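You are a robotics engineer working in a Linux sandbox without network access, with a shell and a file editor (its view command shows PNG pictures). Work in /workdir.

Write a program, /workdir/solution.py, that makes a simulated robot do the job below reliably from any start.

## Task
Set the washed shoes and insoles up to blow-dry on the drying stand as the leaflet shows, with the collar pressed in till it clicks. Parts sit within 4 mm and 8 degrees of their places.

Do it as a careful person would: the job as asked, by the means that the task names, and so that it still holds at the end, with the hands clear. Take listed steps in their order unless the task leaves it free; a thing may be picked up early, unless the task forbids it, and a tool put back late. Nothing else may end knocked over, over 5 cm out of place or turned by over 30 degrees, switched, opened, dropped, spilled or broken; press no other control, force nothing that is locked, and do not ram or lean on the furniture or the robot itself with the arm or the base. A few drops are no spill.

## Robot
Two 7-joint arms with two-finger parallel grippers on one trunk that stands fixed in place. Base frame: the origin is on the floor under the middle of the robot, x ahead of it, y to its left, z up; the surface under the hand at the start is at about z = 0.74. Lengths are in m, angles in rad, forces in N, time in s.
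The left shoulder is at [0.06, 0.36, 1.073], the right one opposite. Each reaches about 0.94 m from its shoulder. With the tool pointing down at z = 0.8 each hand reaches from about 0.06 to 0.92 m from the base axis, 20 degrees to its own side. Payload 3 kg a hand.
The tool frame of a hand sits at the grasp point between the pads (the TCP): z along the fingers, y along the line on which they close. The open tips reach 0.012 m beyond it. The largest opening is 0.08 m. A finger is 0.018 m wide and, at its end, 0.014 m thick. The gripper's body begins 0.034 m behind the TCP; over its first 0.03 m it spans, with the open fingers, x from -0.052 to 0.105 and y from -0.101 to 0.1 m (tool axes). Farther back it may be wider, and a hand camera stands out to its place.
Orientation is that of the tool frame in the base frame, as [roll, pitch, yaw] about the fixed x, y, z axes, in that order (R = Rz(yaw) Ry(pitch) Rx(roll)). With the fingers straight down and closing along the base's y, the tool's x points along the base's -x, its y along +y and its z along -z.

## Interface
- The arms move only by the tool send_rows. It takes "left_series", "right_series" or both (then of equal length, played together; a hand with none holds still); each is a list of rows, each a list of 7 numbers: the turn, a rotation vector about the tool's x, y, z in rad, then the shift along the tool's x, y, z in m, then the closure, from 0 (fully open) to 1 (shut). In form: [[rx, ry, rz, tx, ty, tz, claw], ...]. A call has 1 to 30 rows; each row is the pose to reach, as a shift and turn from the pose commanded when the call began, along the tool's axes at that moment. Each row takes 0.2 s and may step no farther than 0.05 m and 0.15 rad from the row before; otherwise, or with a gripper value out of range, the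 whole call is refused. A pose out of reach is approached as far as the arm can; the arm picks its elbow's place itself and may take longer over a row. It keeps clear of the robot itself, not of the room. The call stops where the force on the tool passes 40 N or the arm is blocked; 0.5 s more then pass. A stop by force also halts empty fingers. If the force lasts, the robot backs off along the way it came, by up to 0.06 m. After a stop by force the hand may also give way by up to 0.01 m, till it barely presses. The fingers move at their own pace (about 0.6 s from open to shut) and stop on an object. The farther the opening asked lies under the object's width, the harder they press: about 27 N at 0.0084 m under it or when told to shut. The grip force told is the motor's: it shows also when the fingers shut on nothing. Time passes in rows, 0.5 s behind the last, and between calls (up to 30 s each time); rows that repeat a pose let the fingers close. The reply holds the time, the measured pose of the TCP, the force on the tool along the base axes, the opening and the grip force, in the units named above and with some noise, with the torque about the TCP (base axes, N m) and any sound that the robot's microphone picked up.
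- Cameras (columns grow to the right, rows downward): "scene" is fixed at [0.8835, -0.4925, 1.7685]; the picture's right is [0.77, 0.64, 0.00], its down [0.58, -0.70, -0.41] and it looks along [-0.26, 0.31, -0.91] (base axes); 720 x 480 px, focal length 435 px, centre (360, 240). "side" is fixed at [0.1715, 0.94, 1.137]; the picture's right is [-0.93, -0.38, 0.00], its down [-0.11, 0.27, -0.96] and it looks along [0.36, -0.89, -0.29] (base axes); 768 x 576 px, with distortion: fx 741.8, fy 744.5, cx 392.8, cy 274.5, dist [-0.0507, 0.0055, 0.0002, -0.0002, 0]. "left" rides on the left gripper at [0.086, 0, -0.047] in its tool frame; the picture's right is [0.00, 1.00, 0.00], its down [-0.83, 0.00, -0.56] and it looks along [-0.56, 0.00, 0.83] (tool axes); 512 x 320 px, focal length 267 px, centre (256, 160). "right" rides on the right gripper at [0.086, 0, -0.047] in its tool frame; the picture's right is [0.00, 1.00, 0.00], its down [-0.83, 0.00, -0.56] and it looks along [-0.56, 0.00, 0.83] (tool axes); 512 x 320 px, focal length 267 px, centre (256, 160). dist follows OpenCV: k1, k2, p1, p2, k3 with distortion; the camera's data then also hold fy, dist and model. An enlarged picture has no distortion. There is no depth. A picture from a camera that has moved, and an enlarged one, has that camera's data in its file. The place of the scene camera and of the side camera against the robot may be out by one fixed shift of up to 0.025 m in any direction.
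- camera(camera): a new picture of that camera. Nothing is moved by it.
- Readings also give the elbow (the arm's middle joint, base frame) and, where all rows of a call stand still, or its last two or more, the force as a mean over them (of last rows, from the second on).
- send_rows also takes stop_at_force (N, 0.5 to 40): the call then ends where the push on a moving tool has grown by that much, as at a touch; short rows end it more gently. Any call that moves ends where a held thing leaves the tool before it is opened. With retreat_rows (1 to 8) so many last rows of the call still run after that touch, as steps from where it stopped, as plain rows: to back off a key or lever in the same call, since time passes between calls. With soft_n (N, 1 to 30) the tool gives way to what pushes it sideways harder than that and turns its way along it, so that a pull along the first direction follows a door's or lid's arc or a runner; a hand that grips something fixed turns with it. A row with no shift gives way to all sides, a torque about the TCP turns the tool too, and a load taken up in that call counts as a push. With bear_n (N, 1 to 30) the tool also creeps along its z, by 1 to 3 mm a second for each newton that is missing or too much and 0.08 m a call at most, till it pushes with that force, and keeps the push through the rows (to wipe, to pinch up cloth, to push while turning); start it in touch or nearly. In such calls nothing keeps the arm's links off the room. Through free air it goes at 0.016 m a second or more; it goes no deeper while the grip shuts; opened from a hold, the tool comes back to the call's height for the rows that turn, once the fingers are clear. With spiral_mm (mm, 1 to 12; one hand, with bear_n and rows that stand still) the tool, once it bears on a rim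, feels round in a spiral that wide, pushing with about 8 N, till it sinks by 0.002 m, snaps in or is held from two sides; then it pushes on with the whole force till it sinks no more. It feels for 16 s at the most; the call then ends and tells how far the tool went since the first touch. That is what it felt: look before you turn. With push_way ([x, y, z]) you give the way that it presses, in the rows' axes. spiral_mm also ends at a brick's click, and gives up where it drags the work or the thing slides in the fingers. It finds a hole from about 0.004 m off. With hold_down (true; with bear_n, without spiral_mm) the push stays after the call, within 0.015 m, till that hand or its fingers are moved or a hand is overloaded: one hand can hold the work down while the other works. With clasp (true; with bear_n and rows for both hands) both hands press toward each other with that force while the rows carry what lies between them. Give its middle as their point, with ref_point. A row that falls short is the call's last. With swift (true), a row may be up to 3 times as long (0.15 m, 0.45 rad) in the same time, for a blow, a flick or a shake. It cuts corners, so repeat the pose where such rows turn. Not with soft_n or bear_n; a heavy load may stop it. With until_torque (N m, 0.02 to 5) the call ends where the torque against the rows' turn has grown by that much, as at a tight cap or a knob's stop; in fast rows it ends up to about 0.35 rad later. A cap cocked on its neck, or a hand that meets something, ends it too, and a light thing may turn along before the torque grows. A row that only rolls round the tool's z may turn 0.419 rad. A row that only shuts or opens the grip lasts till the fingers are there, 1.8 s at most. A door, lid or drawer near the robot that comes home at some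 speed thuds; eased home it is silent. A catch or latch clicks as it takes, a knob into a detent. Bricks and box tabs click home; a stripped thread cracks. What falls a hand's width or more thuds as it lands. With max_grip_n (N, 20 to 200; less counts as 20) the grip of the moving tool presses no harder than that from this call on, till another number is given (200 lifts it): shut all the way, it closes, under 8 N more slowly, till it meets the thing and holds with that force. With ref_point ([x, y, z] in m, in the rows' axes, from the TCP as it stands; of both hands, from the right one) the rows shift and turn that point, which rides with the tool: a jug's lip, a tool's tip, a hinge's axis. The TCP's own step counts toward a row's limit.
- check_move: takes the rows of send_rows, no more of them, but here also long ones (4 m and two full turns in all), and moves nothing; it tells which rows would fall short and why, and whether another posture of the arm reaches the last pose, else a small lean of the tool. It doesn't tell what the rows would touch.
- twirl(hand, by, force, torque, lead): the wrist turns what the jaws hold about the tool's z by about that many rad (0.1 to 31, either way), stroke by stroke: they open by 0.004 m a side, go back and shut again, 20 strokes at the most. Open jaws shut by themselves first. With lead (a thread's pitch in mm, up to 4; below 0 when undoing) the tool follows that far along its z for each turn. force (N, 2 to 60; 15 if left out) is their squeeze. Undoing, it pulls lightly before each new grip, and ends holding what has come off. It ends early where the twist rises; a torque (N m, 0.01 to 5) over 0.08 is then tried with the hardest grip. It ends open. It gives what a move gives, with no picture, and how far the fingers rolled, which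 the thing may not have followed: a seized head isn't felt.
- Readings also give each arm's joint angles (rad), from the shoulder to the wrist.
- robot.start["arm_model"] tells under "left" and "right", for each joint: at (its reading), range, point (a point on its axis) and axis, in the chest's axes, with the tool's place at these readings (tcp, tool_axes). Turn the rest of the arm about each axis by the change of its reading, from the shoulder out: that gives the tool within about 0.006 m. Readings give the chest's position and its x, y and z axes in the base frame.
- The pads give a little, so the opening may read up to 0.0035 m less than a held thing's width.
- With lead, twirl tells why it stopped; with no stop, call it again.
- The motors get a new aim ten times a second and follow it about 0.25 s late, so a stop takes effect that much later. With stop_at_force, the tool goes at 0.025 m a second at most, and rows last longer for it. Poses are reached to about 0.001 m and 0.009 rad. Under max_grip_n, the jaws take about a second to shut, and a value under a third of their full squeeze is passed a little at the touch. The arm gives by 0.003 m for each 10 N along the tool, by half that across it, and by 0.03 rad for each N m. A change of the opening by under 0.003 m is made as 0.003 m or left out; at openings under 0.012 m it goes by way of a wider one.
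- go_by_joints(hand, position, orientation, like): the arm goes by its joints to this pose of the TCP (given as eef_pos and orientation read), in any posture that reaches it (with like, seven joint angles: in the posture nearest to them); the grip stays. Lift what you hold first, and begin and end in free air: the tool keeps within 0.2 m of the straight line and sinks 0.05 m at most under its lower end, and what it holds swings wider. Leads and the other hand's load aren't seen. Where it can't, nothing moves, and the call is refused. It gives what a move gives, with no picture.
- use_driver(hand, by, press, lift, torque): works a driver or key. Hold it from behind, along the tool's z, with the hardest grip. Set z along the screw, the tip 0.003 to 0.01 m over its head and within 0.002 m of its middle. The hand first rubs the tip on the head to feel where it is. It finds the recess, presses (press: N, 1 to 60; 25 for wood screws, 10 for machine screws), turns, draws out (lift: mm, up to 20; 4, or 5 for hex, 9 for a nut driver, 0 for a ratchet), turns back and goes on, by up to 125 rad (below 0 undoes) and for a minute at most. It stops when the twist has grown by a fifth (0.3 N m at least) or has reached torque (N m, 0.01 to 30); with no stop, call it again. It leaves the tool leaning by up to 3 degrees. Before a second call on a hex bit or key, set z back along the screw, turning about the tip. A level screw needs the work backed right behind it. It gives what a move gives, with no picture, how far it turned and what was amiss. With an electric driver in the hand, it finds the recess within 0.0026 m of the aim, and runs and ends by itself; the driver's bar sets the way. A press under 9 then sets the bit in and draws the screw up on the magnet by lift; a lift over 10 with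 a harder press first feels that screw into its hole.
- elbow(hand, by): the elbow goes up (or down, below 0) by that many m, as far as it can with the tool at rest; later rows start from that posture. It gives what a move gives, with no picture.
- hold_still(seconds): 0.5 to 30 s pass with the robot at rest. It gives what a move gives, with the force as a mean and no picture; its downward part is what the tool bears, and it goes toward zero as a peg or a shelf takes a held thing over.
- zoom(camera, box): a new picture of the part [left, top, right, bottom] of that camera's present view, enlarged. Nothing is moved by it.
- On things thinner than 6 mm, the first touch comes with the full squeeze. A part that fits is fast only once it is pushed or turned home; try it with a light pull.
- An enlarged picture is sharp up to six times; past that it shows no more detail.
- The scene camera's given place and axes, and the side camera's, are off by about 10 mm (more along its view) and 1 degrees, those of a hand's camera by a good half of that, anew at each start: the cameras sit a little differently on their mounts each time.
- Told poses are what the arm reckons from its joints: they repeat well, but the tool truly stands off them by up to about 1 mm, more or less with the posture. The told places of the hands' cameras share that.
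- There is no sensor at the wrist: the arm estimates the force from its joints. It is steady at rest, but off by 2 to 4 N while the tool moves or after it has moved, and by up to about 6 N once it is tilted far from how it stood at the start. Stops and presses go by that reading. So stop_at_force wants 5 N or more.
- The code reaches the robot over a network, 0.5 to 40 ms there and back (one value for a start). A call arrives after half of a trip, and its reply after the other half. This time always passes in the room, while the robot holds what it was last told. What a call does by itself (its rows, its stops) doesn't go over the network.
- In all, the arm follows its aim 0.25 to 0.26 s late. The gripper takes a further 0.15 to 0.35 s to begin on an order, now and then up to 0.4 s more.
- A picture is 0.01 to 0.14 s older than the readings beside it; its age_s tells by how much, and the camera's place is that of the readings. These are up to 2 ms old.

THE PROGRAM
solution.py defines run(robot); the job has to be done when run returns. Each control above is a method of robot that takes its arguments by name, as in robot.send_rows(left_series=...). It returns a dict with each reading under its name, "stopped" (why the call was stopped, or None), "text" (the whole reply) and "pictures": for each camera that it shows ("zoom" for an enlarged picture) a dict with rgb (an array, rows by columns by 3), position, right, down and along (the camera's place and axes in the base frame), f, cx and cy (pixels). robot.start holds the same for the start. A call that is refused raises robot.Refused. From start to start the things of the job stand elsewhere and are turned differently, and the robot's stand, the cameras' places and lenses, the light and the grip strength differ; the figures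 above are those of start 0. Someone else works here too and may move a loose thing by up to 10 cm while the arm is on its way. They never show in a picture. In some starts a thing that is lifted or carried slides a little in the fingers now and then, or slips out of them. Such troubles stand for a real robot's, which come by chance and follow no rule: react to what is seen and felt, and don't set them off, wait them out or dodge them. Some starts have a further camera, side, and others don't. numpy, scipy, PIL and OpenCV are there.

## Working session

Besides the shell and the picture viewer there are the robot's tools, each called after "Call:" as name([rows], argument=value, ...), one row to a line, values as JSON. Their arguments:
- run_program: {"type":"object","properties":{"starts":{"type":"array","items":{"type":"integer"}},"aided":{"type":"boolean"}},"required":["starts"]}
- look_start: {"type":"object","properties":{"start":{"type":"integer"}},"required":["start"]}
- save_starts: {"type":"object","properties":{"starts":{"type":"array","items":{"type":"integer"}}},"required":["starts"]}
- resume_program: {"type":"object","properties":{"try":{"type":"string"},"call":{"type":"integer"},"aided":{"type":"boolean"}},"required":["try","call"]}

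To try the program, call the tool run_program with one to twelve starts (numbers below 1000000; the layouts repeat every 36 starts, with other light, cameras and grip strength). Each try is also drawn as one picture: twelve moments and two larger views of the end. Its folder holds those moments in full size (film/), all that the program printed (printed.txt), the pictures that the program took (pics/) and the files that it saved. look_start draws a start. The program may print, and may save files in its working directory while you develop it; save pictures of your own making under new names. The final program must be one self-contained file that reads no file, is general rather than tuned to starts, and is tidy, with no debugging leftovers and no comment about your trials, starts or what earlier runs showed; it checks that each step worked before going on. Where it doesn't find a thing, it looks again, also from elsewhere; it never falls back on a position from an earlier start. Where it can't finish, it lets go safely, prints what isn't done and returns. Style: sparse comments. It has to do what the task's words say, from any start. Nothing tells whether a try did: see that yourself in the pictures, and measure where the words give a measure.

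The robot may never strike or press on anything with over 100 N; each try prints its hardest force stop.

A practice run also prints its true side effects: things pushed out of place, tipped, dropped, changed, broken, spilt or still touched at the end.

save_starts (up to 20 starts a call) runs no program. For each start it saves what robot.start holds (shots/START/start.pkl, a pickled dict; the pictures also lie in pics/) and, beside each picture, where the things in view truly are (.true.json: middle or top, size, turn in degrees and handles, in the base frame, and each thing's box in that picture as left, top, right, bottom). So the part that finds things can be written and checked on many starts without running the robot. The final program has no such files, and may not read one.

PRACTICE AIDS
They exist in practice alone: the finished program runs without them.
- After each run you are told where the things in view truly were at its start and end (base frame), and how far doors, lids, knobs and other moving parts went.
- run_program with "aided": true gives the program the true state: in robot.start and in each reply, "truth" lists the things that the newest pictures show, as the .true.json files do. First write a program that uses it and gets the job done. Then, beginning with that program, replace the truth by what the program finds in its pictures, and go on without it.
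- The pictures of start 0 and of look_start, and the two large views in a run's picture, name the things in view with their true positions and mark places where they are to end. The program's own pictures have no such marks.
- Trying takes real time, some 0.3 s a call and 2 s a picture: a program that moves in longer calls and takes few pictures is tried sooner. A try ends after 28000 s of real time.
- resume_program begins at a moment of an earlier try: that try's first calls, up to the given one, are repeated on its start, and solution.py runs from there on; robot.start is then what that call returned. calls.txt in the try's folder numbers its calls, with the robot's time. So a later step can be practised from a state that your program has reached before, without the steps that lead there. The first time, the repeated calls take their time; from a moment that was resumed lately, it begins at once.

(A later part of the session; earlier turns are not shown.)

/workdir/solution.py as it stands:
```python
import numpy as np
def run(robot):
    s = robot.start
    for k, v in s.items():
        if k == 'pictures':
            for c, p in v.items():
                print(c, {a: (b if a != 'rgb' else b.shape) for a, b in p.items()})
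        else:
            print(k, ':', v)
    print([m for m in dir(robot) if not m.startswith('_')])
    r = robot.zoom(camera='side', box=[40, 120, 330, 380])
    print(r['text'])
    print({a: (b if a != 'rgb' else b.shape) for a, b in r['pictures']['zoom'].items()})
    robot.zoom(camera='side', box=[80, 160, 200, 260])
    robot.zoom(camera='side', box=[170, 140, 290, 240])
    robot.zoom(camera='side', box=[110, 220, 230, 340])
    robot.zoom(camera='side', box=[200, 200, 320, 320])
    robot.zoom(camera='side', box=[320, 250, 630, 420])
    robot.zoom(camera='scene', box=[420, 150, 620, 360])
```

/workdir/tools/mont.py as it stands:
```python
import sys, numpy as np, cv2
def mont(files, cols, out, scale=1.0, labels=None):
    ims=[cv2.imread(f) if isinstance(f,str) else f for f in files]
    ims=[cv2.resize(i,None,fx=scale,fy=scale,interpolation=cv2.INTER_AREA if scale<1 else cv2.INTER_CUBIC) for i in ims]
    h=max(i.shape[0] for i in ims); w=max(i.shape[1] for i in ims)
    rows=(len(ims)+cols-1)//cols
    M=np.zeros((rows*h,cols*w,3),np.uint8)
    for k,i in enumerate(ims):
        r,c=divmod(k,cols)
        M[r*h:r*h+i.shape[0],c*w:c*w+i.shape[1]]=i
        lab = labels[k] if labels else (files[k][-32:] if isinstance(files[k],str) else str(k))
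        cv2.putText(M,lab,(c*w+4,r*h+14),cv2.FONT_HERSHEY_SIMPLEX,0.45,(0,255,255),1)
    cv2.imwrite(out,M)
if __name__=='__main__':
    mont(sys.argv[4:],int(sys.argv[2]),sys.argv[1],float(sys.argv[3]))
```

View /workdir/tmp/a.png

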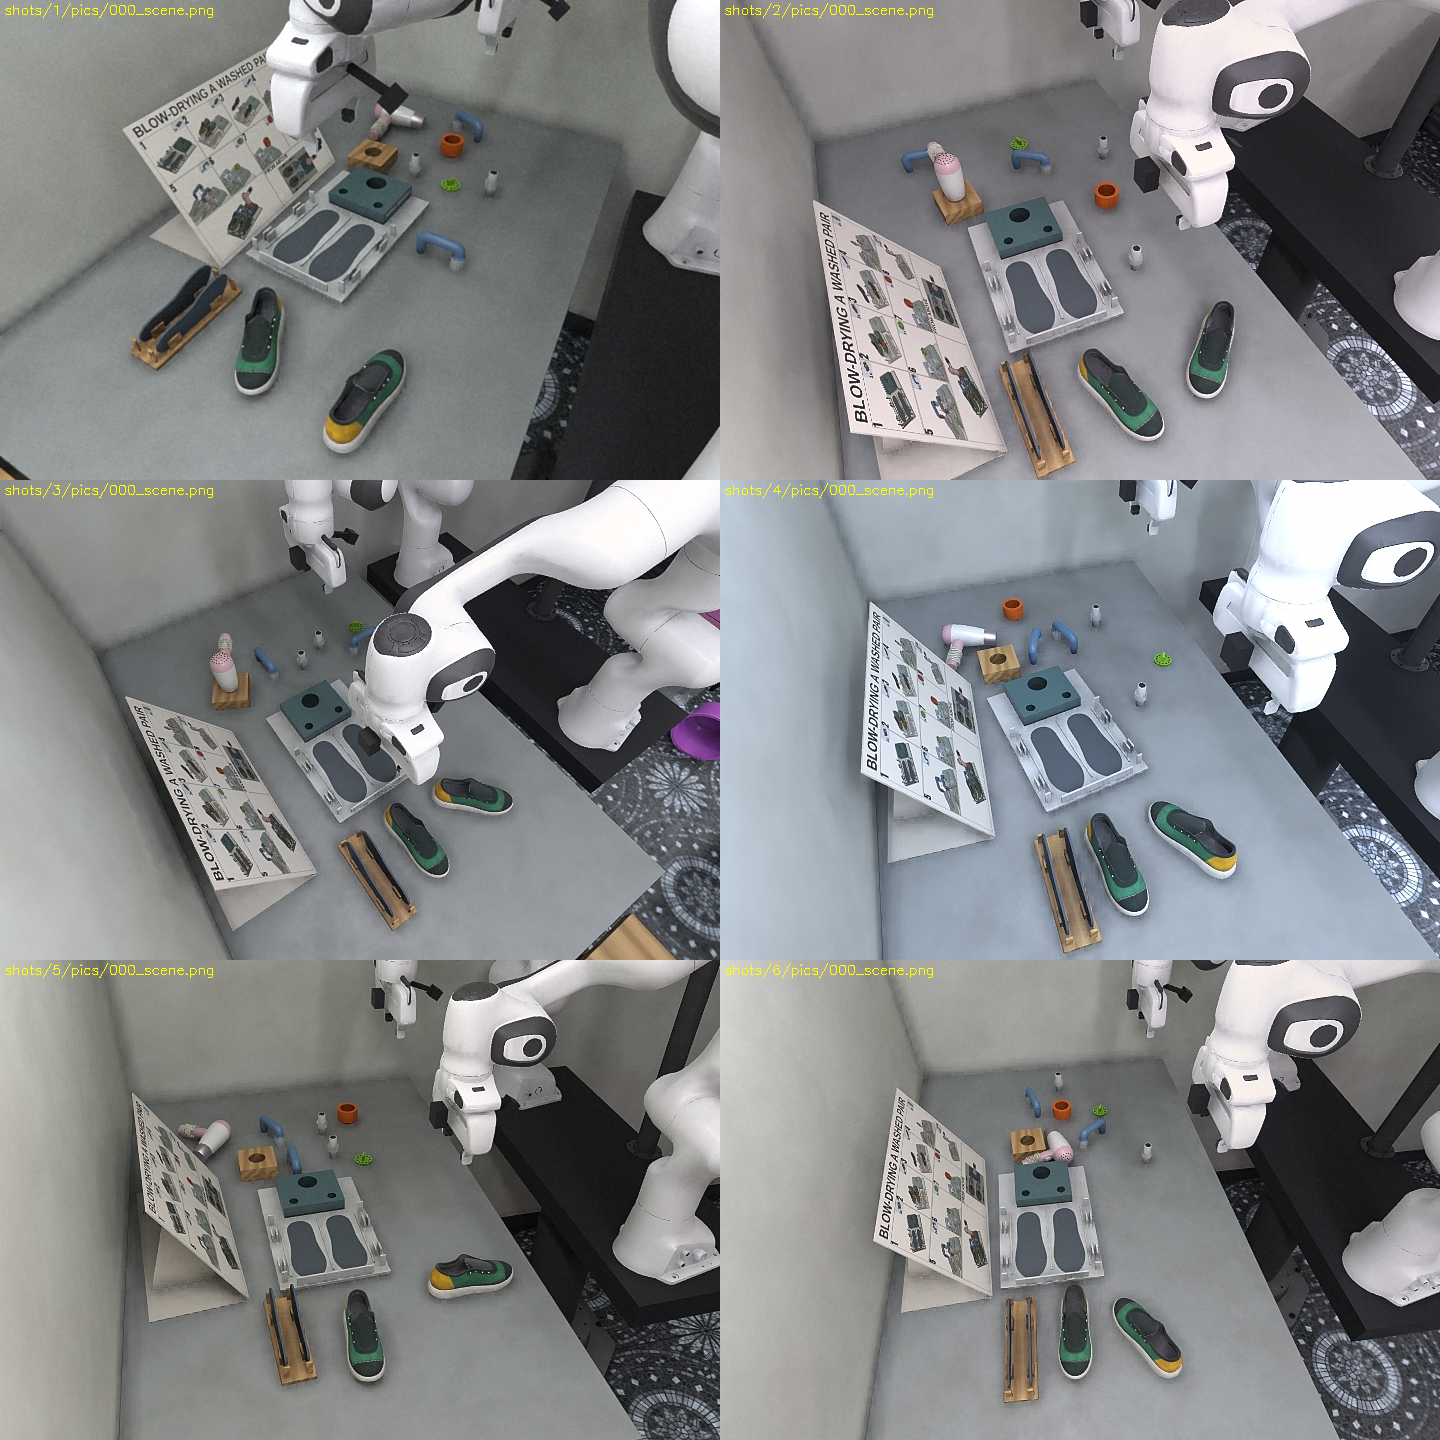

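View /workdir/tmp/b.png

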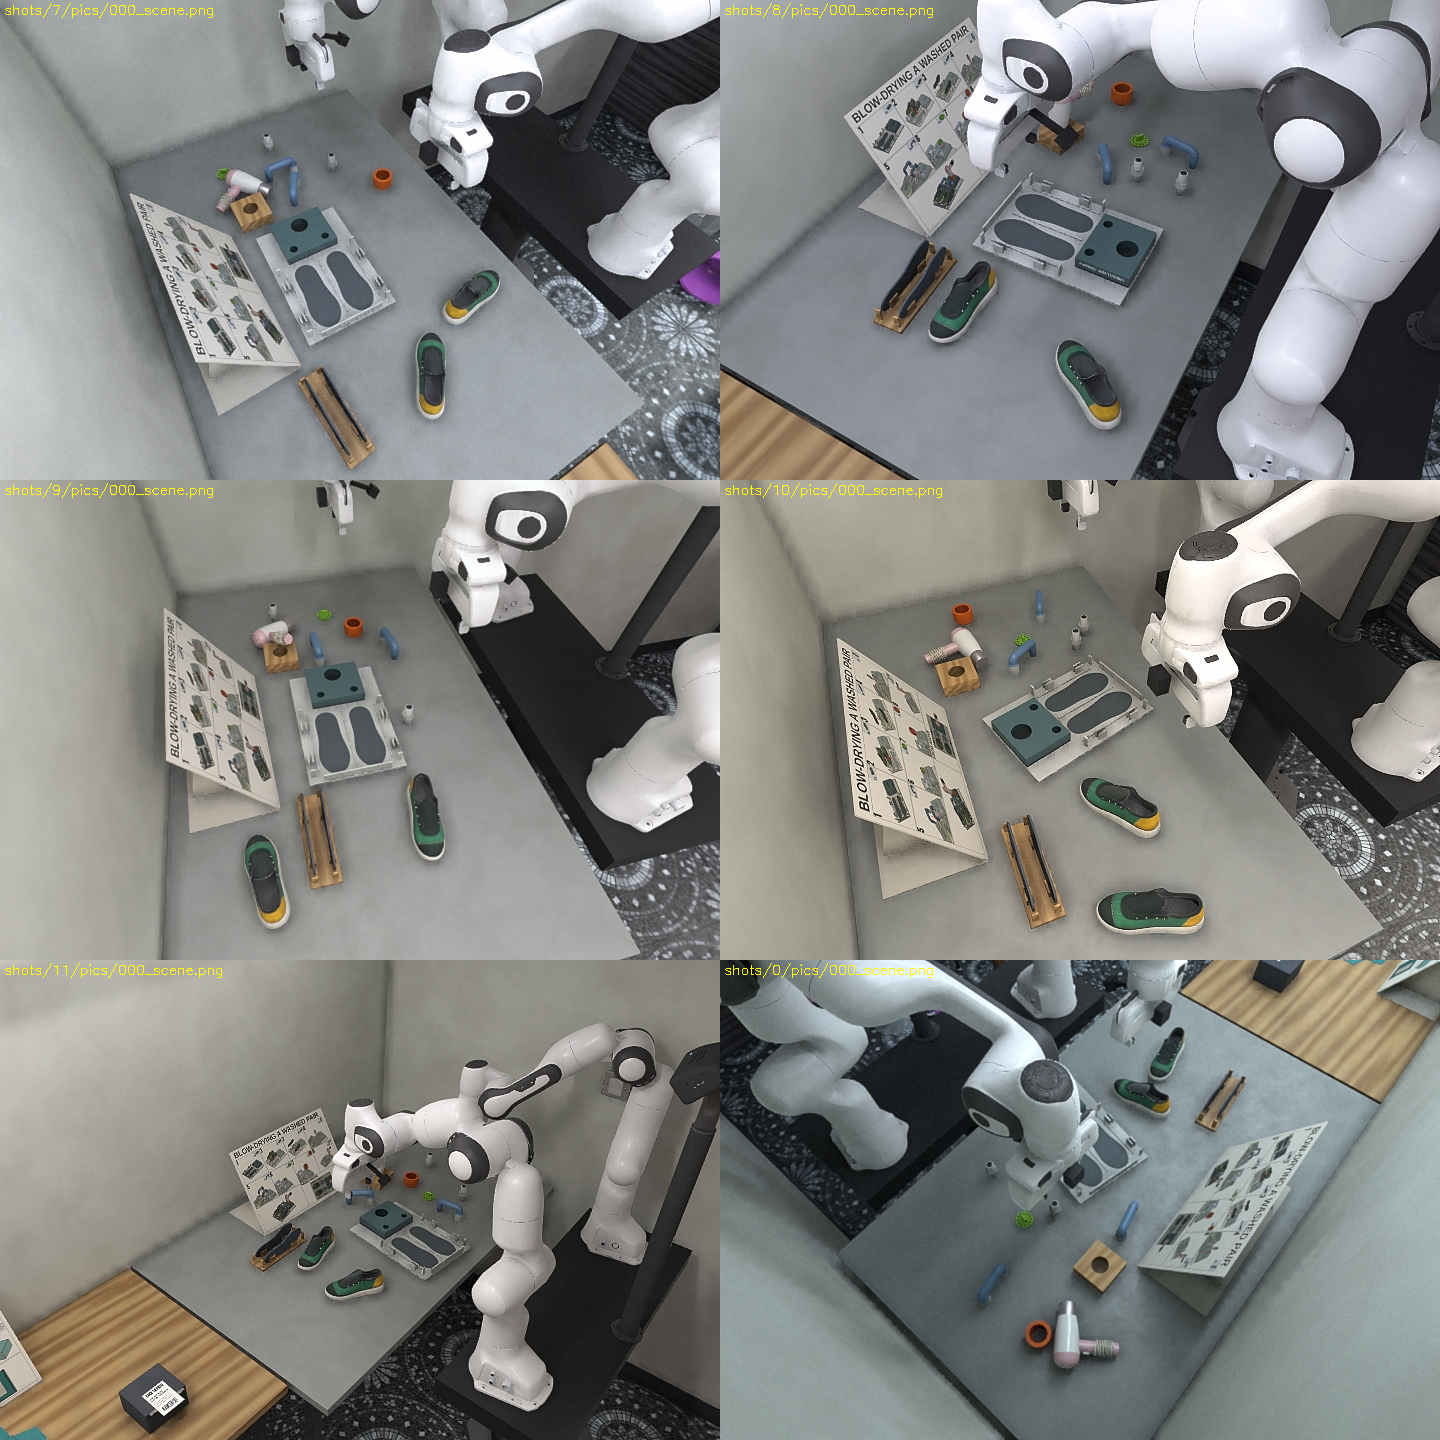

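```bash
cd /workdir; cat > tools/tab.py <<'EOF'
import json, glob, pickle, sys
import numpy as np
rows={}
for s in sorted(int(p.split('/')[1]) for p in glob.glob('shots/*')):
    things={}
    for f in glob.glob(f'shots/{s}/pics/*.true.json'):
        for t in json.load(open(f))['things']:
            things[(t['name'],tuple(t['centre']))]=t
    st=pickle.load(open(f'shots/{s}/start.pkl','rb'))
    print('start',s,'chest',st['chest position'],st['chest axes'][0],'L',st['left_eef_pos'],st['left_orientation'],'R',st['right_eef_pos'],st['right_orientation'],{k:(v['rgb'].shape[:2],v['f']) for k,v in st['pictures'].items()})
    print('    sh', st['arm_model']['left']['point'][0], st['arm_model']['right']['point'][0], 'scene', st['pictures']['scene']['position'], 'side', st['pictures'].get('side',{}).get('position'))
    for (n,c),t in things.items():
        rows.setdefault(n,[]).append((s,c,t['yaw'],t['tilt'],t['size'],t['foot_top_z'],{k:v for k,v in t.items() if k not in('name','centre','size','yaw','tilt','foot_top_z','box')}))
for n,r in rows.items():
    print(n)
    for x in r: print('  ',x[0],x[1],x[2],x[3],x[4] if n in('travel hair dryer',) else '',x[6] or '')
EOF
python3 tools/tab.py
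```

```text
start 0 chest [0.0001, -0.0, 1.0729] [1.0, 0.0004, 0.0] L [0.5088, 0.1775, 1.0412] [3.142, 0.0, 3.141] R [0.6086, -0.2202, 1.0249] [3.141, 0.0, -3.14] {'scene': ((480, 720), 435.0), 'right': ((320, 512), 266.7), 'left': ((320, 512), 266.7), 'side': ((576, 768), 741.8)}
    sh [0.06, 0.36, 0.0] [0.06, -0.36, 0.0] scene [ 0.8835 -0.4925  1.7685] side [0.1715 0.94   1.137 ]
start 1 chest [-0.0001, 0.0001, 1.0729] [1.0, 0.0004, 0.0] L [0.5967, 0.1016, 1.0789] [3.141, 0.0, -3.142] R [0.4956, -0.3314, 1.0775] [-3.14, 0.0, -3.138] {'scene': ((480, 720), 505.5), 'right': ((320, 512), 266.7), 'left': ((320, 512), 266.7), 'side': ((576, 768), 758.6)}
    sh [0.06, 0.36, 0.0] [0.06, -0.36, 0.0] scene [0.2444 0.636  1.4338] side [0.0172 1.3654 1.5893]
start 2 chest [0.0001, 0.0001, 1.0729] [1.0, 0.0, 0.0] L [0.5642, 0.1496, 1.0438] [3.142, 0.002, -3.139] R [0.4723, -0.2661, 1.0807] [3.141, 0.0, 3.142] {'scene': ((480, 720), 496.8), 'right': ((320, 512), 266.7), 'left': ((320, 512), 266.7), 'side': ((576, 768), 748.0)}
    sh [0.06, 0.36, 0.0] [0.06, -0.36, 0.0] scene [0.8819 0.6409 1.5728] side [0.0858 0.8029 1.0867]
start 3 chest [-0.0, 0.0, 1.073] [1.0, 0.0, 0.0] L [0.6381, 0.2379, 1.0045] [-3.142, 0.0, -3.14] R [0.5157, -0.2038, 1.0327] [-3.141, 0.0, -3.141] {'scene': ((480, 720), 419.1), 'right': ((320, 512), 266.7), 'left': ((320, 512), 266.7), 'side': ((576, 768), 666.6)}
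    sh [0.06, 0.36, 0.0] [0.06, -0.36, 0.0] scene [0.8757 0.5085 1.6426] side [0.2665 0.9438 1.1262]
start 4 chest [-0.0, -0.0, 1.0732] [1.0, 0.0, 0.0] L [0.5462, 0.2284, 1.0854] [-3.142, 0.0, -3.141] R [0.4924, -0.2745, 1.0849] [-3.14, -0.002, -3.14] {'scene': ((480, 720), 470.7), 'right': ((320, 512), 266.7), 'left': ((320, 512), 266.7), 'side': ((576, 768), 709.0)}
    sh [0.06, 0.36, 0.0] [0.06, -0.36, 0.0] scene [0.9026 0.6251 1.5381] side [0.0562 0.6975 1.2084]
start 5 chest [0.0001, 0.0, 1.0727] [1.0, 0.0004, 0.0] L [0.5037, 0.2897, 1.0481] [-3.142, 0.0, 3.141] R [0.4941, -0.1569, 1.0867] [3.141, -0.002, -3.14] {'scene': ((480, 720), 659.4), 'right': ((320, 512), 266.7), 'left': ((320, 512), 266.7), 'side': ((576, 768), 665.7)}
    sh [0.06, 0.36, 0.0] [0.06, -0.36, 0.0] scene [0.9296 1.201  1.6979] side [0.0325 0.8185 1.1901]
start 6 chest [-0.0001, -0.0001, 1.0729] [1.0, 0.0004, 0.0] L [0.4775, 0.2139, 1.0868] [-3.141, 0.0, 3.142] R [0.4761, -0.2689, 1.0232] [3.141, 0.0, -3.14] {'scene': ((480, 720), 421.9), 'right': ((320, 512), 266.7), 'left': ((320, 512), 266.7), 'side': ((576, 768), 758.6)}
    sh [0.06, 0.36, 0.0] [0.06, -0.36, 0.0] scene [0.7658 0.7231 1.5744] side [-0.1853  1.4748  1.334 ]
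start 7 chest [-0.0, 0.0001, 1.0731] [1.0, 0.0004, 0.0] L [0.4785, 0.0814, 1.0177] [-3.14, 0.002, -3.14] R [0.5744, -0.338, 1.0404] [3.141, 0.0, -3.14] {'scene': ((480, 720), 413.1), 'right': ((320, 512), 266.7), 'left': ((320, 512), 266.7), 'side': ((576, 768), 630.5)}
    sh [0.06, 0.36, 0.0] [0.06, -0.36, 0.0] scene [0.9629 0.5478 1.6318] side [0.0974 0.6779 1.2656]
start 8 chest [-0.0001, 0.0, 1.0731] [1.0, 0.0004, 0.0] L [0.5793, 0.2701, 1.0779] [-3.141, 0.0, -3.14] R [0.6332, -0.2456, 1.0475] [3.14, -0.002, -3.14] {'scene': ((480, 720), 659.4), 'right': ((320, 512), 266.7), 'left': ((320, 512), 266.7), 'side': ((576, 768), 719.4)}
    sh [0.06, 0.36, 0.0] [0.06, -0.36, 0.0] scene [0.1384 0.9668 1.7654] side [-0.0234  0.7983  1.119 ]
start 9 chest [-0.0001, 0.0002, 1.0729] [1.0, 0.0004, 0.0] L [0.4065, 0.0567, 1.0821] [-3.138, 0.002, -3.14] R [0.5338, -0.4252, 1.0421] [-3.141, 0.0, -3.14] {'scene': ((480, 720), 419.6), 'right': ((320, 512), 266.7), 'left': ((320, 512), 266.7), 'side': ((576, 768), 611.6)}
    sh [0.06, 0.36, 0.0] [0.06, -0.36, 0.0] scene [0.7555 0.6631 1.5836] side [0.1061 0.744  1.195 ]
start 10 chest [0.0002, -0.0, 1.073] [1.0, 0.0004, 0.0] L [0.5839, 0.2433, 1.0032] [-3.141, 0.002, -3.14] R [0.5482, -0.2874, 1.0929] [-3.141, 0.0, 3.141] {'scene': ((480, 720), 472.9), 'right': ((320, 512), 266.7), 'left': ((320, 512), 266.7), 'side': ((576, 768), 754.2)}
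    sh [0.06, 0.36, 0.0] [0.06, -0.36, 0.0] scene [0.9748 0.6887 1.5868] side [0.0294 0.7606 1.2704]
start 11 chest [0.0001, -0.0001, 1.073] [1.0, 0.0004, 0.0] L [0.6277, 0.2544, 1.0207] [-3.141, 0.0, -3.14] R [0.5344, -0.1989, 1.0055] [3.142, 0.0, -3.14] {'scene': ((480, 720), 659.4), 'right': ((320, 512), 266.7), 'left': ((320, 512), 266.7), 'side': ((576, 768), 758.6)}
    sh [0.06, 0.36, 0.0] [0.06, -0.36, 0.0] scene [-0.3955  1.4972  2.1591] side [0.2042 1.2138 1.1701]
drying stand
   0 (0.454, 0.006, 0.761) 167.0 0  
   1 (0.676, -0.043, 0.761) -94.0 0  
   2 (0.727, -0.035, 0.761) -91.0 0  
   3 (0.628, 0.055, 0.761) -89.0 0  
   4 (0.749, -0.039, 0.761) -81.0 0  
   5 (0.733, 0.126, 0.761) -89.0 0  
   6 (0.788, 0.129, 0.761) -90.0 0  
   7 (0.753, 0.018, 0.761) -91.0 0  
   8 (0.554, 0.13, 0.761) -179.0 0  
   9 (0.623, 0.01, 0.761) -90.0 0  
   10 (0.677, -0.016, 0.761) 15.0 0  
   11 (0.551, 0.076, 0.761) -7.0 0  
washed green shoe
   0 (0.485, 0.389, 0.774) 102.0 0  
   0 (0.514, 0.221, 0.774) 5.0 0  
   1 (0.442, 0.276, 0.774) 86.0 0  
   1 (0.639, 0.277, 0.774) -63.0 0  
   2 (0.507, 0.276, 0.774) -135.0 0  
   2 (0.697, 0.286, 0.774) -69.0 0  
   3 (0.455, 0.346, 0.774) -42.0 0  
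   3 (0.625, 0.352, 0.774) -85.0 0  
   4 (0.601, 0.28, 0.774) 116.0 0  
   4 (0.75, 0.288, 0.774) -84.0 0  
   5 (0.466, 0.356, 0.774) 3.0 0  
   5 (0.718, 0.459, 0.774) -95.0 0  
   6 (0.615, 0.445, 0.774) 117.0 0  
   6 (0.755, 0.418, 0.774) -97.0 0  
   7 (0.477, 0.273, 0.774) 11.0 0  
   7 (0.674, 0.375, 0.774) 54.0 0  
   8 (0.357, 0.423, 0.774) 146.0 0  
   8 (0.642, 0.391, 0.774) -92.0 0  
   9 (0.513, 0.317, 0.774) -99.0 0  
   9 (0.854, 0.365, 0.774) 97.0 0  
   10 (0.728, 0.472, 0.774) 154.0 0  
   10 (0.682, 0.261, 0.774) 120.0 0  
   11 (0.536, 0.378, 0.774) -126.0 0  
   11 (0.733, 0.333, 0.774) -79.0 0  
washed insole
   0 (0.673, 0.359, 0.782) -83.0 3  
   0 (0.712, 0.363, 0.782) -83.0 3  
   1 (0.764, 0.294, 0.782) -93.0 3  
   1 (0.804, 0.292, 0.782) -93.0 3  
   2 (0.816, 0.253, 0.782) -89.0 3  
   2 (0.856, 0.254, 0.782) -89.0 3  
   3 (0.716, 0.365, 0.782) -90.0 3  
   3 (0.756, 0.365, 0.782) -90.0 3  
   4 (0.822, 0.296, 0.782) -91.0 3  
   4 (0.862, 0.295, 0.782) -91.0 3  
   5 (0.827, 0.415, 0.782) -88.0 3  
   5 (0.867, 0.416, 0.782) -88.0 3  
   6 (0.844, 0.432, 0.782) -93.0 3  
   6 (0.884, 0.43, 0.782) -93.0 3  
   7 (0.869, 0.342, 0.782) -85.0 3  
   7 (0.908, 0.345, 0.782) -85.0 3  
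   8 (0.73, 0.396, 0.782) -86.0 3  
   8 (0.77, 0.399, 0.782) -86.0 3  
   9 (0.72, 0.304, 0.782) -90.0 3  
   9 (0.76, 0.303, 0.782) -90.0 3  
   10 (0.866, 0.315, 0.782) -92.0 3  
   10 (0.906, 0.313, 0.782) -92.0 3  
   11 (0.817, 0.401, 0.782) -90.0 3  
   11 (0.857, 0.4, 0.782) -90.0 3  
pipe joiner
   0 (0.561, -0.199, 0.771) 19.0 0  
   0 (0.362, -0.224, 0.771) -17.0 0  
   1 (0.627, -0.291, 0.771) 7.0 0  
   1 (0.45, -0.309, 0.771) 118.0 0  
   2 (0.454, -0.32, 0.771) -40.0 0  
   2 (0.542, 0.037, 0.771) 123.0 0  
   3 (0.576, -0.216, 0.771) -150.0 0  
   3 (0.499, -0.254, 0.771) 63.0 0  
   4 (0.551, -0.071, 0.771) -138.0 0  
   4 (0.55, -0.388, 0.771) 38.0 0  
   5 (0.643, -0.151, 0.771) 50.0 0  
   5 (0.648, -0.268, 0.771) -163.0 0  
   6 (0.701, -0.4, 0.771) -39.0 0  
   6 (0.498, -0.044, 0.771) -168.0 0  
   7 (0.691, -0.467, 0.771) 16.0 0  
   7 (0.56, -0.288, 0.771) 100.0 0  
   8 (0.509, -0.111, 0.771) 98.0 0  
   8 (0.403, -0.12, 0.771) 88.0 0  
   9 (0.744, -0.432, 0.771) 26.0 0  
   9 (0.466, 0.051, 0.771) -46.0 0  
   10 (0.518, -0.289, 0.771) 103.0 0  
   10 (0.562, -0.241, 0.771) -177.0 0  
   11 (0.751, -0.331, 0.771) -120.0 0  
   11 (0.537, -0.233, 0.771) -144.0 0  
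air spout
   0 (0.573, -0.433, 0.768) -80.0 0  
   0 (0.717, -0.106, 0.768) -76.0 0  
   1 (0.588, -0.534, 0.768) -28.0 0  
   1 (0.467, -0.064, 0.768) 178.0 0  
   2 (0.638, -0.35, 0.768) 144.0 0  
   2 (0.887, -0.466, 0.768) 172.0 0  
   3 (0.386, -0.192, 0.768) 3.0 0  
   3 (0.663, -0.268, 0.768) 93.0 0  
   4 (0.654, -0.336, 0.768) -71.0 0  
   4 (0.736, -0.327, 0.768) -112.0 0  
   5 (0.783, -0.276, 0.768) 114.0 0  
   5 (0.749, -0.113, 0.768) -89.0 0  
   6 (0.629, -0.154, 0.768) 37.0 0  
   6 (0.789, -0.318, 0.768) -76.0 0  
   7 (0.7, -0.256, 0.768) -118.0 0  
   7 (0.702, -0.346, 0.768) -177.0 0  
   8 (0.451, -0.227, 0.768) -11.0 0  
   8 (0.588, -0.103, 0.768) -55.0 0  
   9 (0.644, -0.254, 0.768) 92.0 0  
   9 (0.434, -0.227, 0.768) -82.0 0  
   10 (0.595, -0.438, 0.768) 71.0 0  
   10 (0.714, -0.241, 0.768) 31.0 0  
   11 (0.806, 0.023, 0.768) -134.0 0  
   11 (0.525, -0.127, 0.768) -176.0 0  
scent cartridge
   0 (0.513, -0.264, 0.751) -13.0 0  
   1 (0.538, -0.296, 0.751) 53.0 0  
   2 (0.638, -0.456, 0.751) -72.0 0  
   3 (0.364, -0.265, 0.751) -36.0 0  
   4 (0.436, -0.193, 0.751) 66.0 0  
   5 (0.572, -0.117, 0.751) -109.0 0  
   6 (0.588, -0.27, 0.751) 68.0 0  
   7 (0.853, -0.436, 0.751) 152.0 0  
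   8 (0.56, -0.239, 0.751) -124.0 0  
   9 (0.59, -0.424, 0.751) 175.0 0  
   10 (0.685, -0.326, 0.751) -96.0 0  
   11 (0.639, -0.166, 0.751) -171.0 0  
travel hair dryer
   0 (0.813, -0.38, 0.761) 40.0 85 [0.141, 0.056, 0.14] 
   1 (0.765, -0.454, 0.761) 96.0 85 [0.141, 0.056, 0.14] 
   2 (0.847, -0.333, 0.817) -82.0 2 [0.141, 0.056, 0.14] 
   3 (0.762, -0.275, 0.817) -117.0 2 [0.141, 0.056, 0.14] 
   4 (0.903, -0.373, 0.761) 73.0 85 [0.141, 0.056, 0.14] 
   5 (0.975, -0.281, 0.762) -34.0 85 [0.141, 0.056, 0.14] 
   6 (0.774, -0.105, 0.762) 14.0 85 [0.141, 0.056, 0.14] 
   7 (0.842, -0.311, 0.761) 37.0 85 [0.141, 0.056, 0.14] 
   8 (0.731, -0.196, 0.817) -102.0 2 [0.141, 0.056, 0.14] 
   9 (0.733, -0.319, 0.783) 127.0 85 [0.141, 0.056, 0.14] 
   10 (0.875, -0.322, 0.761) 12.0 85 [0.141, 0.056, 0.14] 
   11 (0.85, -0.172, 0.817) -87.0 2 [0.141, 0.056, 0.14] 
dryer collar
   0 (0.733, -0.447, 0.76) 90.0 0  
   1 (0.591, -0.429, 0.76) -85.0 0  
   2 (0.516, -0.164, 0.76) -56.0 0  
   3 (0.427, 0.084, 0.76) 47.0 0  
   4 (0.755, -0.499, 0.76) -135.0 0  
   5 (0.566, -0.322, 0.76) -137.0 0  
   6 (0.705, -0.27, 0.76) -88.0 0  
   7 (0.461, -0.159, 0.76) -56.0 0  
   8 (0.673, -0.371, 0.76) -40.0 0  
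   9 (0.518, -0.322, 0.76) 58.0 0  
   10 (0.813, -0.489, 0.76) 121.0 0  
   11 (0.736, -0.189, 0.76) -158.0 0  
wooden dryer holder
   0 (0.738, -0.24, 0.758) -90.0 0  
   1 (0.738, -0.29, 0.758) -90.0 0  
   3 (0.782, -0.235, 0.758) -117.0 0  
   7 (0.839, -0.239, 0.758) -90.0 0  
   8 (0.74, -0.152, 0.758) -102.0 0  
   9 (0.747, -0.249, 0.758) -90.0 0  
   11 (0.847, -0.127, 0.758) -87.0 0  
wooden insole holder
   0 (0.694, 0.361, 0.76) -83.0 0  
   1 (0.785, 0.293, 0.76) -93.0 0  
   2 (0.838, 0.253, 0.76) -89.0 0  
   3 (0.738, 0.365, 0.76) -90.0 0  
   8 (0.751, 0.397, 0.76) -86.0 0  
   10 (0.888, 0.314, 0.76) -92.0 0  
   11 (0.839, 0.401, 0.76) -90.0 0  
leaflet
   0 (0.894, 0.036, 0.873) -88.0 0  
   1 (0.917, -0.04, 0.873) -90.0 0  
   3 (0.93, 0.08, 0.873) -90.0 0  
   11 (1.014, 0.16, 0.873) -92.0 0  
```

```bash
cd /workdir; cat > base.py <<'EOF'
import numpy as np, cv2, pickle
from scipy.spatial.transform import Rotation as Rot

def rz(a): return Rot.from_euler('z', a).as_matrix()
def ry(a): return Rot.from_euler('y', a).as_matrix()
def rx(a): return Rot.from_euler('x', a).as_matrix()
DOWN = np.diag([-1., 1, -1])
def down(yaw=0, pitch=0, roll=0): return rz(yaw) @ ry(-pitch) @ rx(roll) @ DOWN

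class Arm:
    def __init__(s, robot, name):
        s.robot, s.name = robot, name
        s.take(robot.start, True)
        s.claw = 1 - robot.start[name + '_finger_gap'] / 0.08
        if robot.start[name + '_grip_force'] > 5: s.claw = 1
    def take(s, r, reset=False):
        n = s.name
        s.last = r
        s.mp = np.array(r[n + '_eef_pos']); s.mR = Rot.from_euler('xyz', r[n + '_orientation']).as_matrix()
        s.F = np.array(r[n + '_contact_force']); s.gap = r[n + '_finger_gap']; s.q = np.array(r[n + '_joint angles'])
        if reset: s.p, s.R = s.mp.copy(), s.mR.copy()
    def send(s, poses, **kw):
        for i in range(0, len(poses), 30):
            ch = poses[i:i + 30]
            rows = [[*Rot.from_matrix(s.R.T @ R).as_rotvec(), *(s.R.T @ (p - s.p)), c] for p, R, c in ch]
            rows = [[float(x) for x in r] for r in rows]
            r = s.robot.send_rows(**{s.name + '_series': rows}, **kw)
            s.p, s.R, s.claw = ch[-1]
            s.take(r, bool(r['stopped']))
            if r['stopped']: print('STOP', r['stopped']); break
        return r
    def move(s, p=None, R=None, claw=None, v=0.04, w=0.12, hold=0, **kw):
        p = s.p if p is None else np.array(p, float); R = s.R if R is None else R
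        claw = s.claw if claw is None else claw
        rv = Rot.from_matrix(s.R.T @ R).as_rotvec()
        n = max(1, int(np.ceil(max(np.linalg.norm(p - s.p) / v, np.linalg.norm(rv) / w))))
        poses = [(s.p + (p - s.p) * k / n, s.R @ Rot.from_rotvec(rv * k / n).as_matrix(), claw) for k in range(1, n + 1)]
        return s.send(poses + [poses[-1]] * hold, **kw)
def truth(r, name):
    return [t for t in r['truth'] if name in t['name']]
EOF
cat > exp1.py <<'EOF'
def run(robot):
    L = Arm(robot, 'left'); R = Arm(robot, 'right')
    R.move([0.45, -0.45, 1.05])
    r = L.move([0.68, 0.036, 1.0], down(0, 0.40))
    print(r['text']); print(r['pictures'].keys())
    r = robot.camera(camera='left')
    print(r['text'])
    p = r['pictures']['left']
    def proj(X):
        d = np.array(X) - p['position']
        return np.array([d @ p['right'], d @ p['down']]) / (d @ p['along']) * p['f'] + [p['cx'], p['cy']]
    print(proj([0.894, 0.036, 0.873]))
    robot.zoom(camera='left', box=[60, 30, 450, 290])
EOF
cat base.py exp1.py > solution.py
```

```text
(no output)
```

Call:
run_program(starts=[0], aided=true)

```text
start 0: the program ran to its end; ended at 4 s after 4 calls; force stops 0; side effects: none; picture: runs/003_start0/film.png
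truly, at the start (base frame, m): drying stand middle [0.454, 0.006, 0.761], turned 167.0 degrees; washed green shoe middle [0.485, 0.389, 0.774], turned 102.0 degrees; washed insole middle [0.673, 0.359, 0.782], turned -83.0 degrees; pipe joiner middle [0.561, -0.199, 0.771], turned 19.0 degrees; air spout middle [0.573, -0.433, 0.768], turned -80.0 degrees; washed green shoe middle [0.514, 0.221, 0.774], turned 5.0 degrees; washed insole middle [0.712, 0.363, 0.782], turned -83.0 degrees; pipe joiner middle [0.362, -0.224, 0.771], turned -17.0 degrees; air spout middle [0.717, -0.106, 0.768], turned -76.0 degrees; scent cartridge middle [0.513, -0.264, 0.751], turned -13.0 degrees; travel hair dryer middle [0.813, -0.38, 0.761], turned 40.0 degrees; dryer collar middle [0.733, -0.447, 0.76], turned 90.0 degrees; wooden dryer holder middle [0.738, -0.24, 0.758], turned -90.0 degrees; wooden insole holder middle [0.694, 0.361, 0.76], turned -83.0 degrees; leaflet middle [0.894, 0.036, 0.873], turned -88.0 degrees
truly, at the end (base frame, m): drying stand middle [0.454, 0.006, 0.761], turned 167.0 degrees; washed green shoe middle [0.485, 0.389, 0.774], turned 102.0 degrees; washed insole middle [0.673, 0.359, 0.782], turned -83.0 degrees; pipe joiner middle [0.561, -0.199, 0.771], turned 19.0 degrees; air spout middle [0.573, -0.433, 0.768], turned -80.0 degrees; washed green shoe middle [0.514, 0.221, 0.774], turned 5.0 degrees; washed insole middle [0.712, 0.363, 0.782], turned -83.0 degrees; pipe joiner middle [0.362, -0.224, 0.771], turned -17.0 degrees; air spout middle [0.717, -0.106, 0.768], turned -76.0 degrees; scent cartridge middle [0.513, -0.264, 0.751], turned -13.0 degrees; travel hair dryer middle [0.813, -0.38, 0.761], turned 40.0 degrees; dryer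 collar middle [0.733, -0.447, 0.76], turned 90.0 degrees; leaflet middle [0.894, 0.036, 0.873], turned -88.0 degrees; wooden dryer holder middle [0.738, -0.24, 0.758], turned -90.0 degrees; wooden insole holder middle [0.694, 0.361, 0.76], turned -83.0 degrees
time: 3.9
left_eef_pos: [0.6807, 0.0354, 1.0008]
left_orientation: [3.14, 0.401, 3.14]
left_contact_force: [0.4, 1.1, -2.9]
left_ft_torque: [0.02, 0.04, -0.2]
left_finger_gap: 0.08
left_grip_force: 0.0
left_joint angles: [0.415, 0.384, 0.094, 1.841, -0.403, 0.597, 0.792]
left_elbow: [0.235, 0.2739, 1.335]
right_eef_pos: [0.449, -0.4498, 1.0499]
right_orientation: [3.141, 0.002, -3.14]
right_contact_force: [-0.2, -0.3, 0.0]
right_ft_torque: [0.04, -0.1, 0.11]
right_finger_gap: 0.08
right_grip_force: 0.1
right_joint angles: [-0.049, -0.436, -0.171, 2.569, -0.086, 1.002, -0.159]
right_elbow: [-0.0, -0.3711, 1.394]
left joints allow a turn about the tool's z of: [4.712, -2.094]
chest position: [-0.0001, 0.0001, 1.0729]
chest axes: [[1.0, -0.0001, 0.0002], [0.0001, 1.0, 0.0], [-0.0002, 0.0, 1.0]]
dict_keys([])
taken
[257.00244434 203.07477464]
```

```bash
cd /workdir; ls runs/003_start0/pics; python3 tools/mont.py tmp/a.png 2 1.5 runs/003_start0/pics/00[1-9]*.png
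```

```text
000_left.json
000_left.png
000_right.json
000_right.png
000_scene.json
000_scene.png
000_side.json
000_side.png
003_left.json
003_left.png
004_zoom.json
004_zoom.png
```

View /workdir/tmp/a.png

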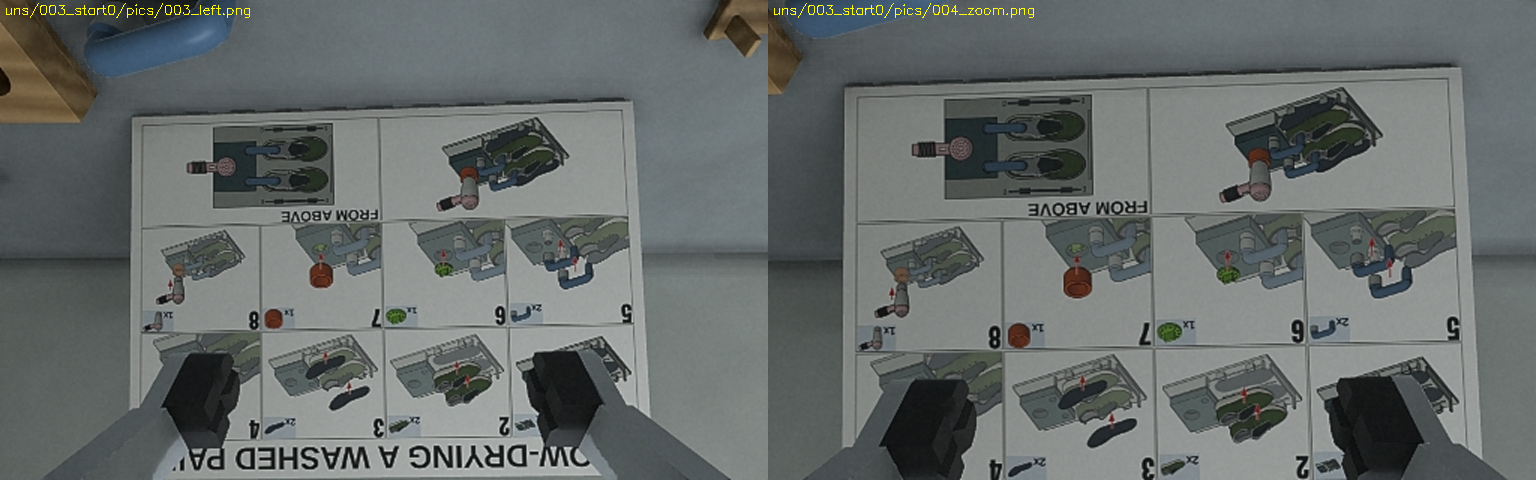

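```bash
cd /workdir; cat > exp1.py <<'EOF'
def run(robot):
    L = Arm(robot, 'left'); R = Arm(robot, 'right')
    R.move([0.45, -0.45, 1.05])
    r = L.move([0.68, 0.036, 1.0], down(0, 0.40))
    for b in ([115,78,235,143],[280,72,400,147],[85,145,185,222],[165,145,265,222],[245,142,345,220],[330,140,430,218],[165,215,265,295],[245,215,345,295]):
        robot.zoom(camera='left', box=b)
    r = L.move([0.68, 0.036, 1.08], down(0, 0.55))
    r = robot.camera(camera='left')
    for b in ([100,130,200,200],[180,130,280,200],[240,130,340,200],[320,130,420,200]):
        robot.zoom(camera='left', box=b)
EOF
cat base.py exp1.py > solution.py
```

```text
(no output)
```

Call:
run_program(starts=[0], aided=true)

```text
start 0: the program ran to its end; ended at 6 s after 16 calls; force stops 0; side effects: none; picture: runs/004_start0/film.png
truly, at the start (base frame, m): drying stand middle [0.454, 0.006, 0.761], turned 167.0 degrees; washed green shoe middle [0.485, 0.389, 0.774], turned 102.0 degrees; washed insole middle [0.673, 0.359, 0.782], turned -83.0 degrees; pipe joiner middle [0.561, -0.199, 0.771], turned 19.0 degrees; air spout middle [0.573, -0.433, 0.768], turned -80.0 degrees; washed green shoe middle [0.514, 0.221, 0.774], turned 5.0 degrees; washed insole middle [0.712, 0.363, 0.782], turned -83.0 degrees; pipe joiner middle [0.362, -0.224, 0.771], turned -17.0 degrees; air spout middle [0.717, -0.106, 0.768], turned -76.0 degrees; scent cartridge middle [0.513, -0.264, 0.751], turned -13.0 degrees; travel hair dryer middle [0.813, -0.38, 0.761], turned 40.0 degrees; dryer collar middle [0.733, -0.447, 0.76], turned 90.0 degrees; wooden dryer holder middle [0.738, -0.24, 0.758], turned -90.0 degrees; wooden insole holder middle [0.694, 0.361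, 0.76], turned -83.0 degrees; leaflet middle [0.894, 0.036, 0.873], turned -88.0 degrees
truly, at the end (base frame, m): drying stand middle [0.454, 0.006, 0.761], turned 167.0 degrees; washed green shoe middle [0.485, 0.389, 0.774], turned 102.0 degrees; washed insole middle [0.673, 0.359, 0.782], turned -83.0 degrees; pipe joiner middle [0.561, -0.199, 0.771], turned 19.0 degrees; air spout middle [0.573, -0.433, 0.768], turned -80.0 degrees; washed green shoe middle [0.514, 0.221, 0.774], turned 5.0 degrees; washed insole middle [0.712, 0.363, 0.782], turned -83.0 degrees; pipe joiner middle [0.362, -0.224, 0.771], turned -17.0 degrees; air spout middle [0.717, -0.106, 0.768], turned -76.0 degrees; scent cartridge middle [0.513, -0.264, 0.751], turned -13.0 degrees; travel hair dryer middle [0.813, -0.38, 0.761], turned 40.0 degrees; dryer collar middle [0.733, -0.447, 0.76], turned 90.0 degrees; leaflet middle [0.894, 0.036, 0.873], turned -88.0 degrees; wooden dryer holder middle [0.738, -0.24, 0.758], turned -90.0 degrees
```

```bash
cd /workdir; python3 - <<'EOF'
import glob,cv2,sys
sys.path.insert(0,'tools')
from mont import mont
fs=sorted(glob.glob('runs/004_start0/pics/0*zoom.png'))
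ims=[cv2.rotate(cv2.imread(f),cv2.ROTATE_180) for f in fs]
ims=[cv2.convertScaleAbs(i,alpha=1.6) for i in ims]
mont(ims[:2],1,'tmp/a.png',2.5)
mont(ims[2:8][::-1],2,'tmp/b.png',1.5)
mont(ims[8:][::-1],2,'tmp/c.png',1.5)
EOF
```

```text
(no output)
```

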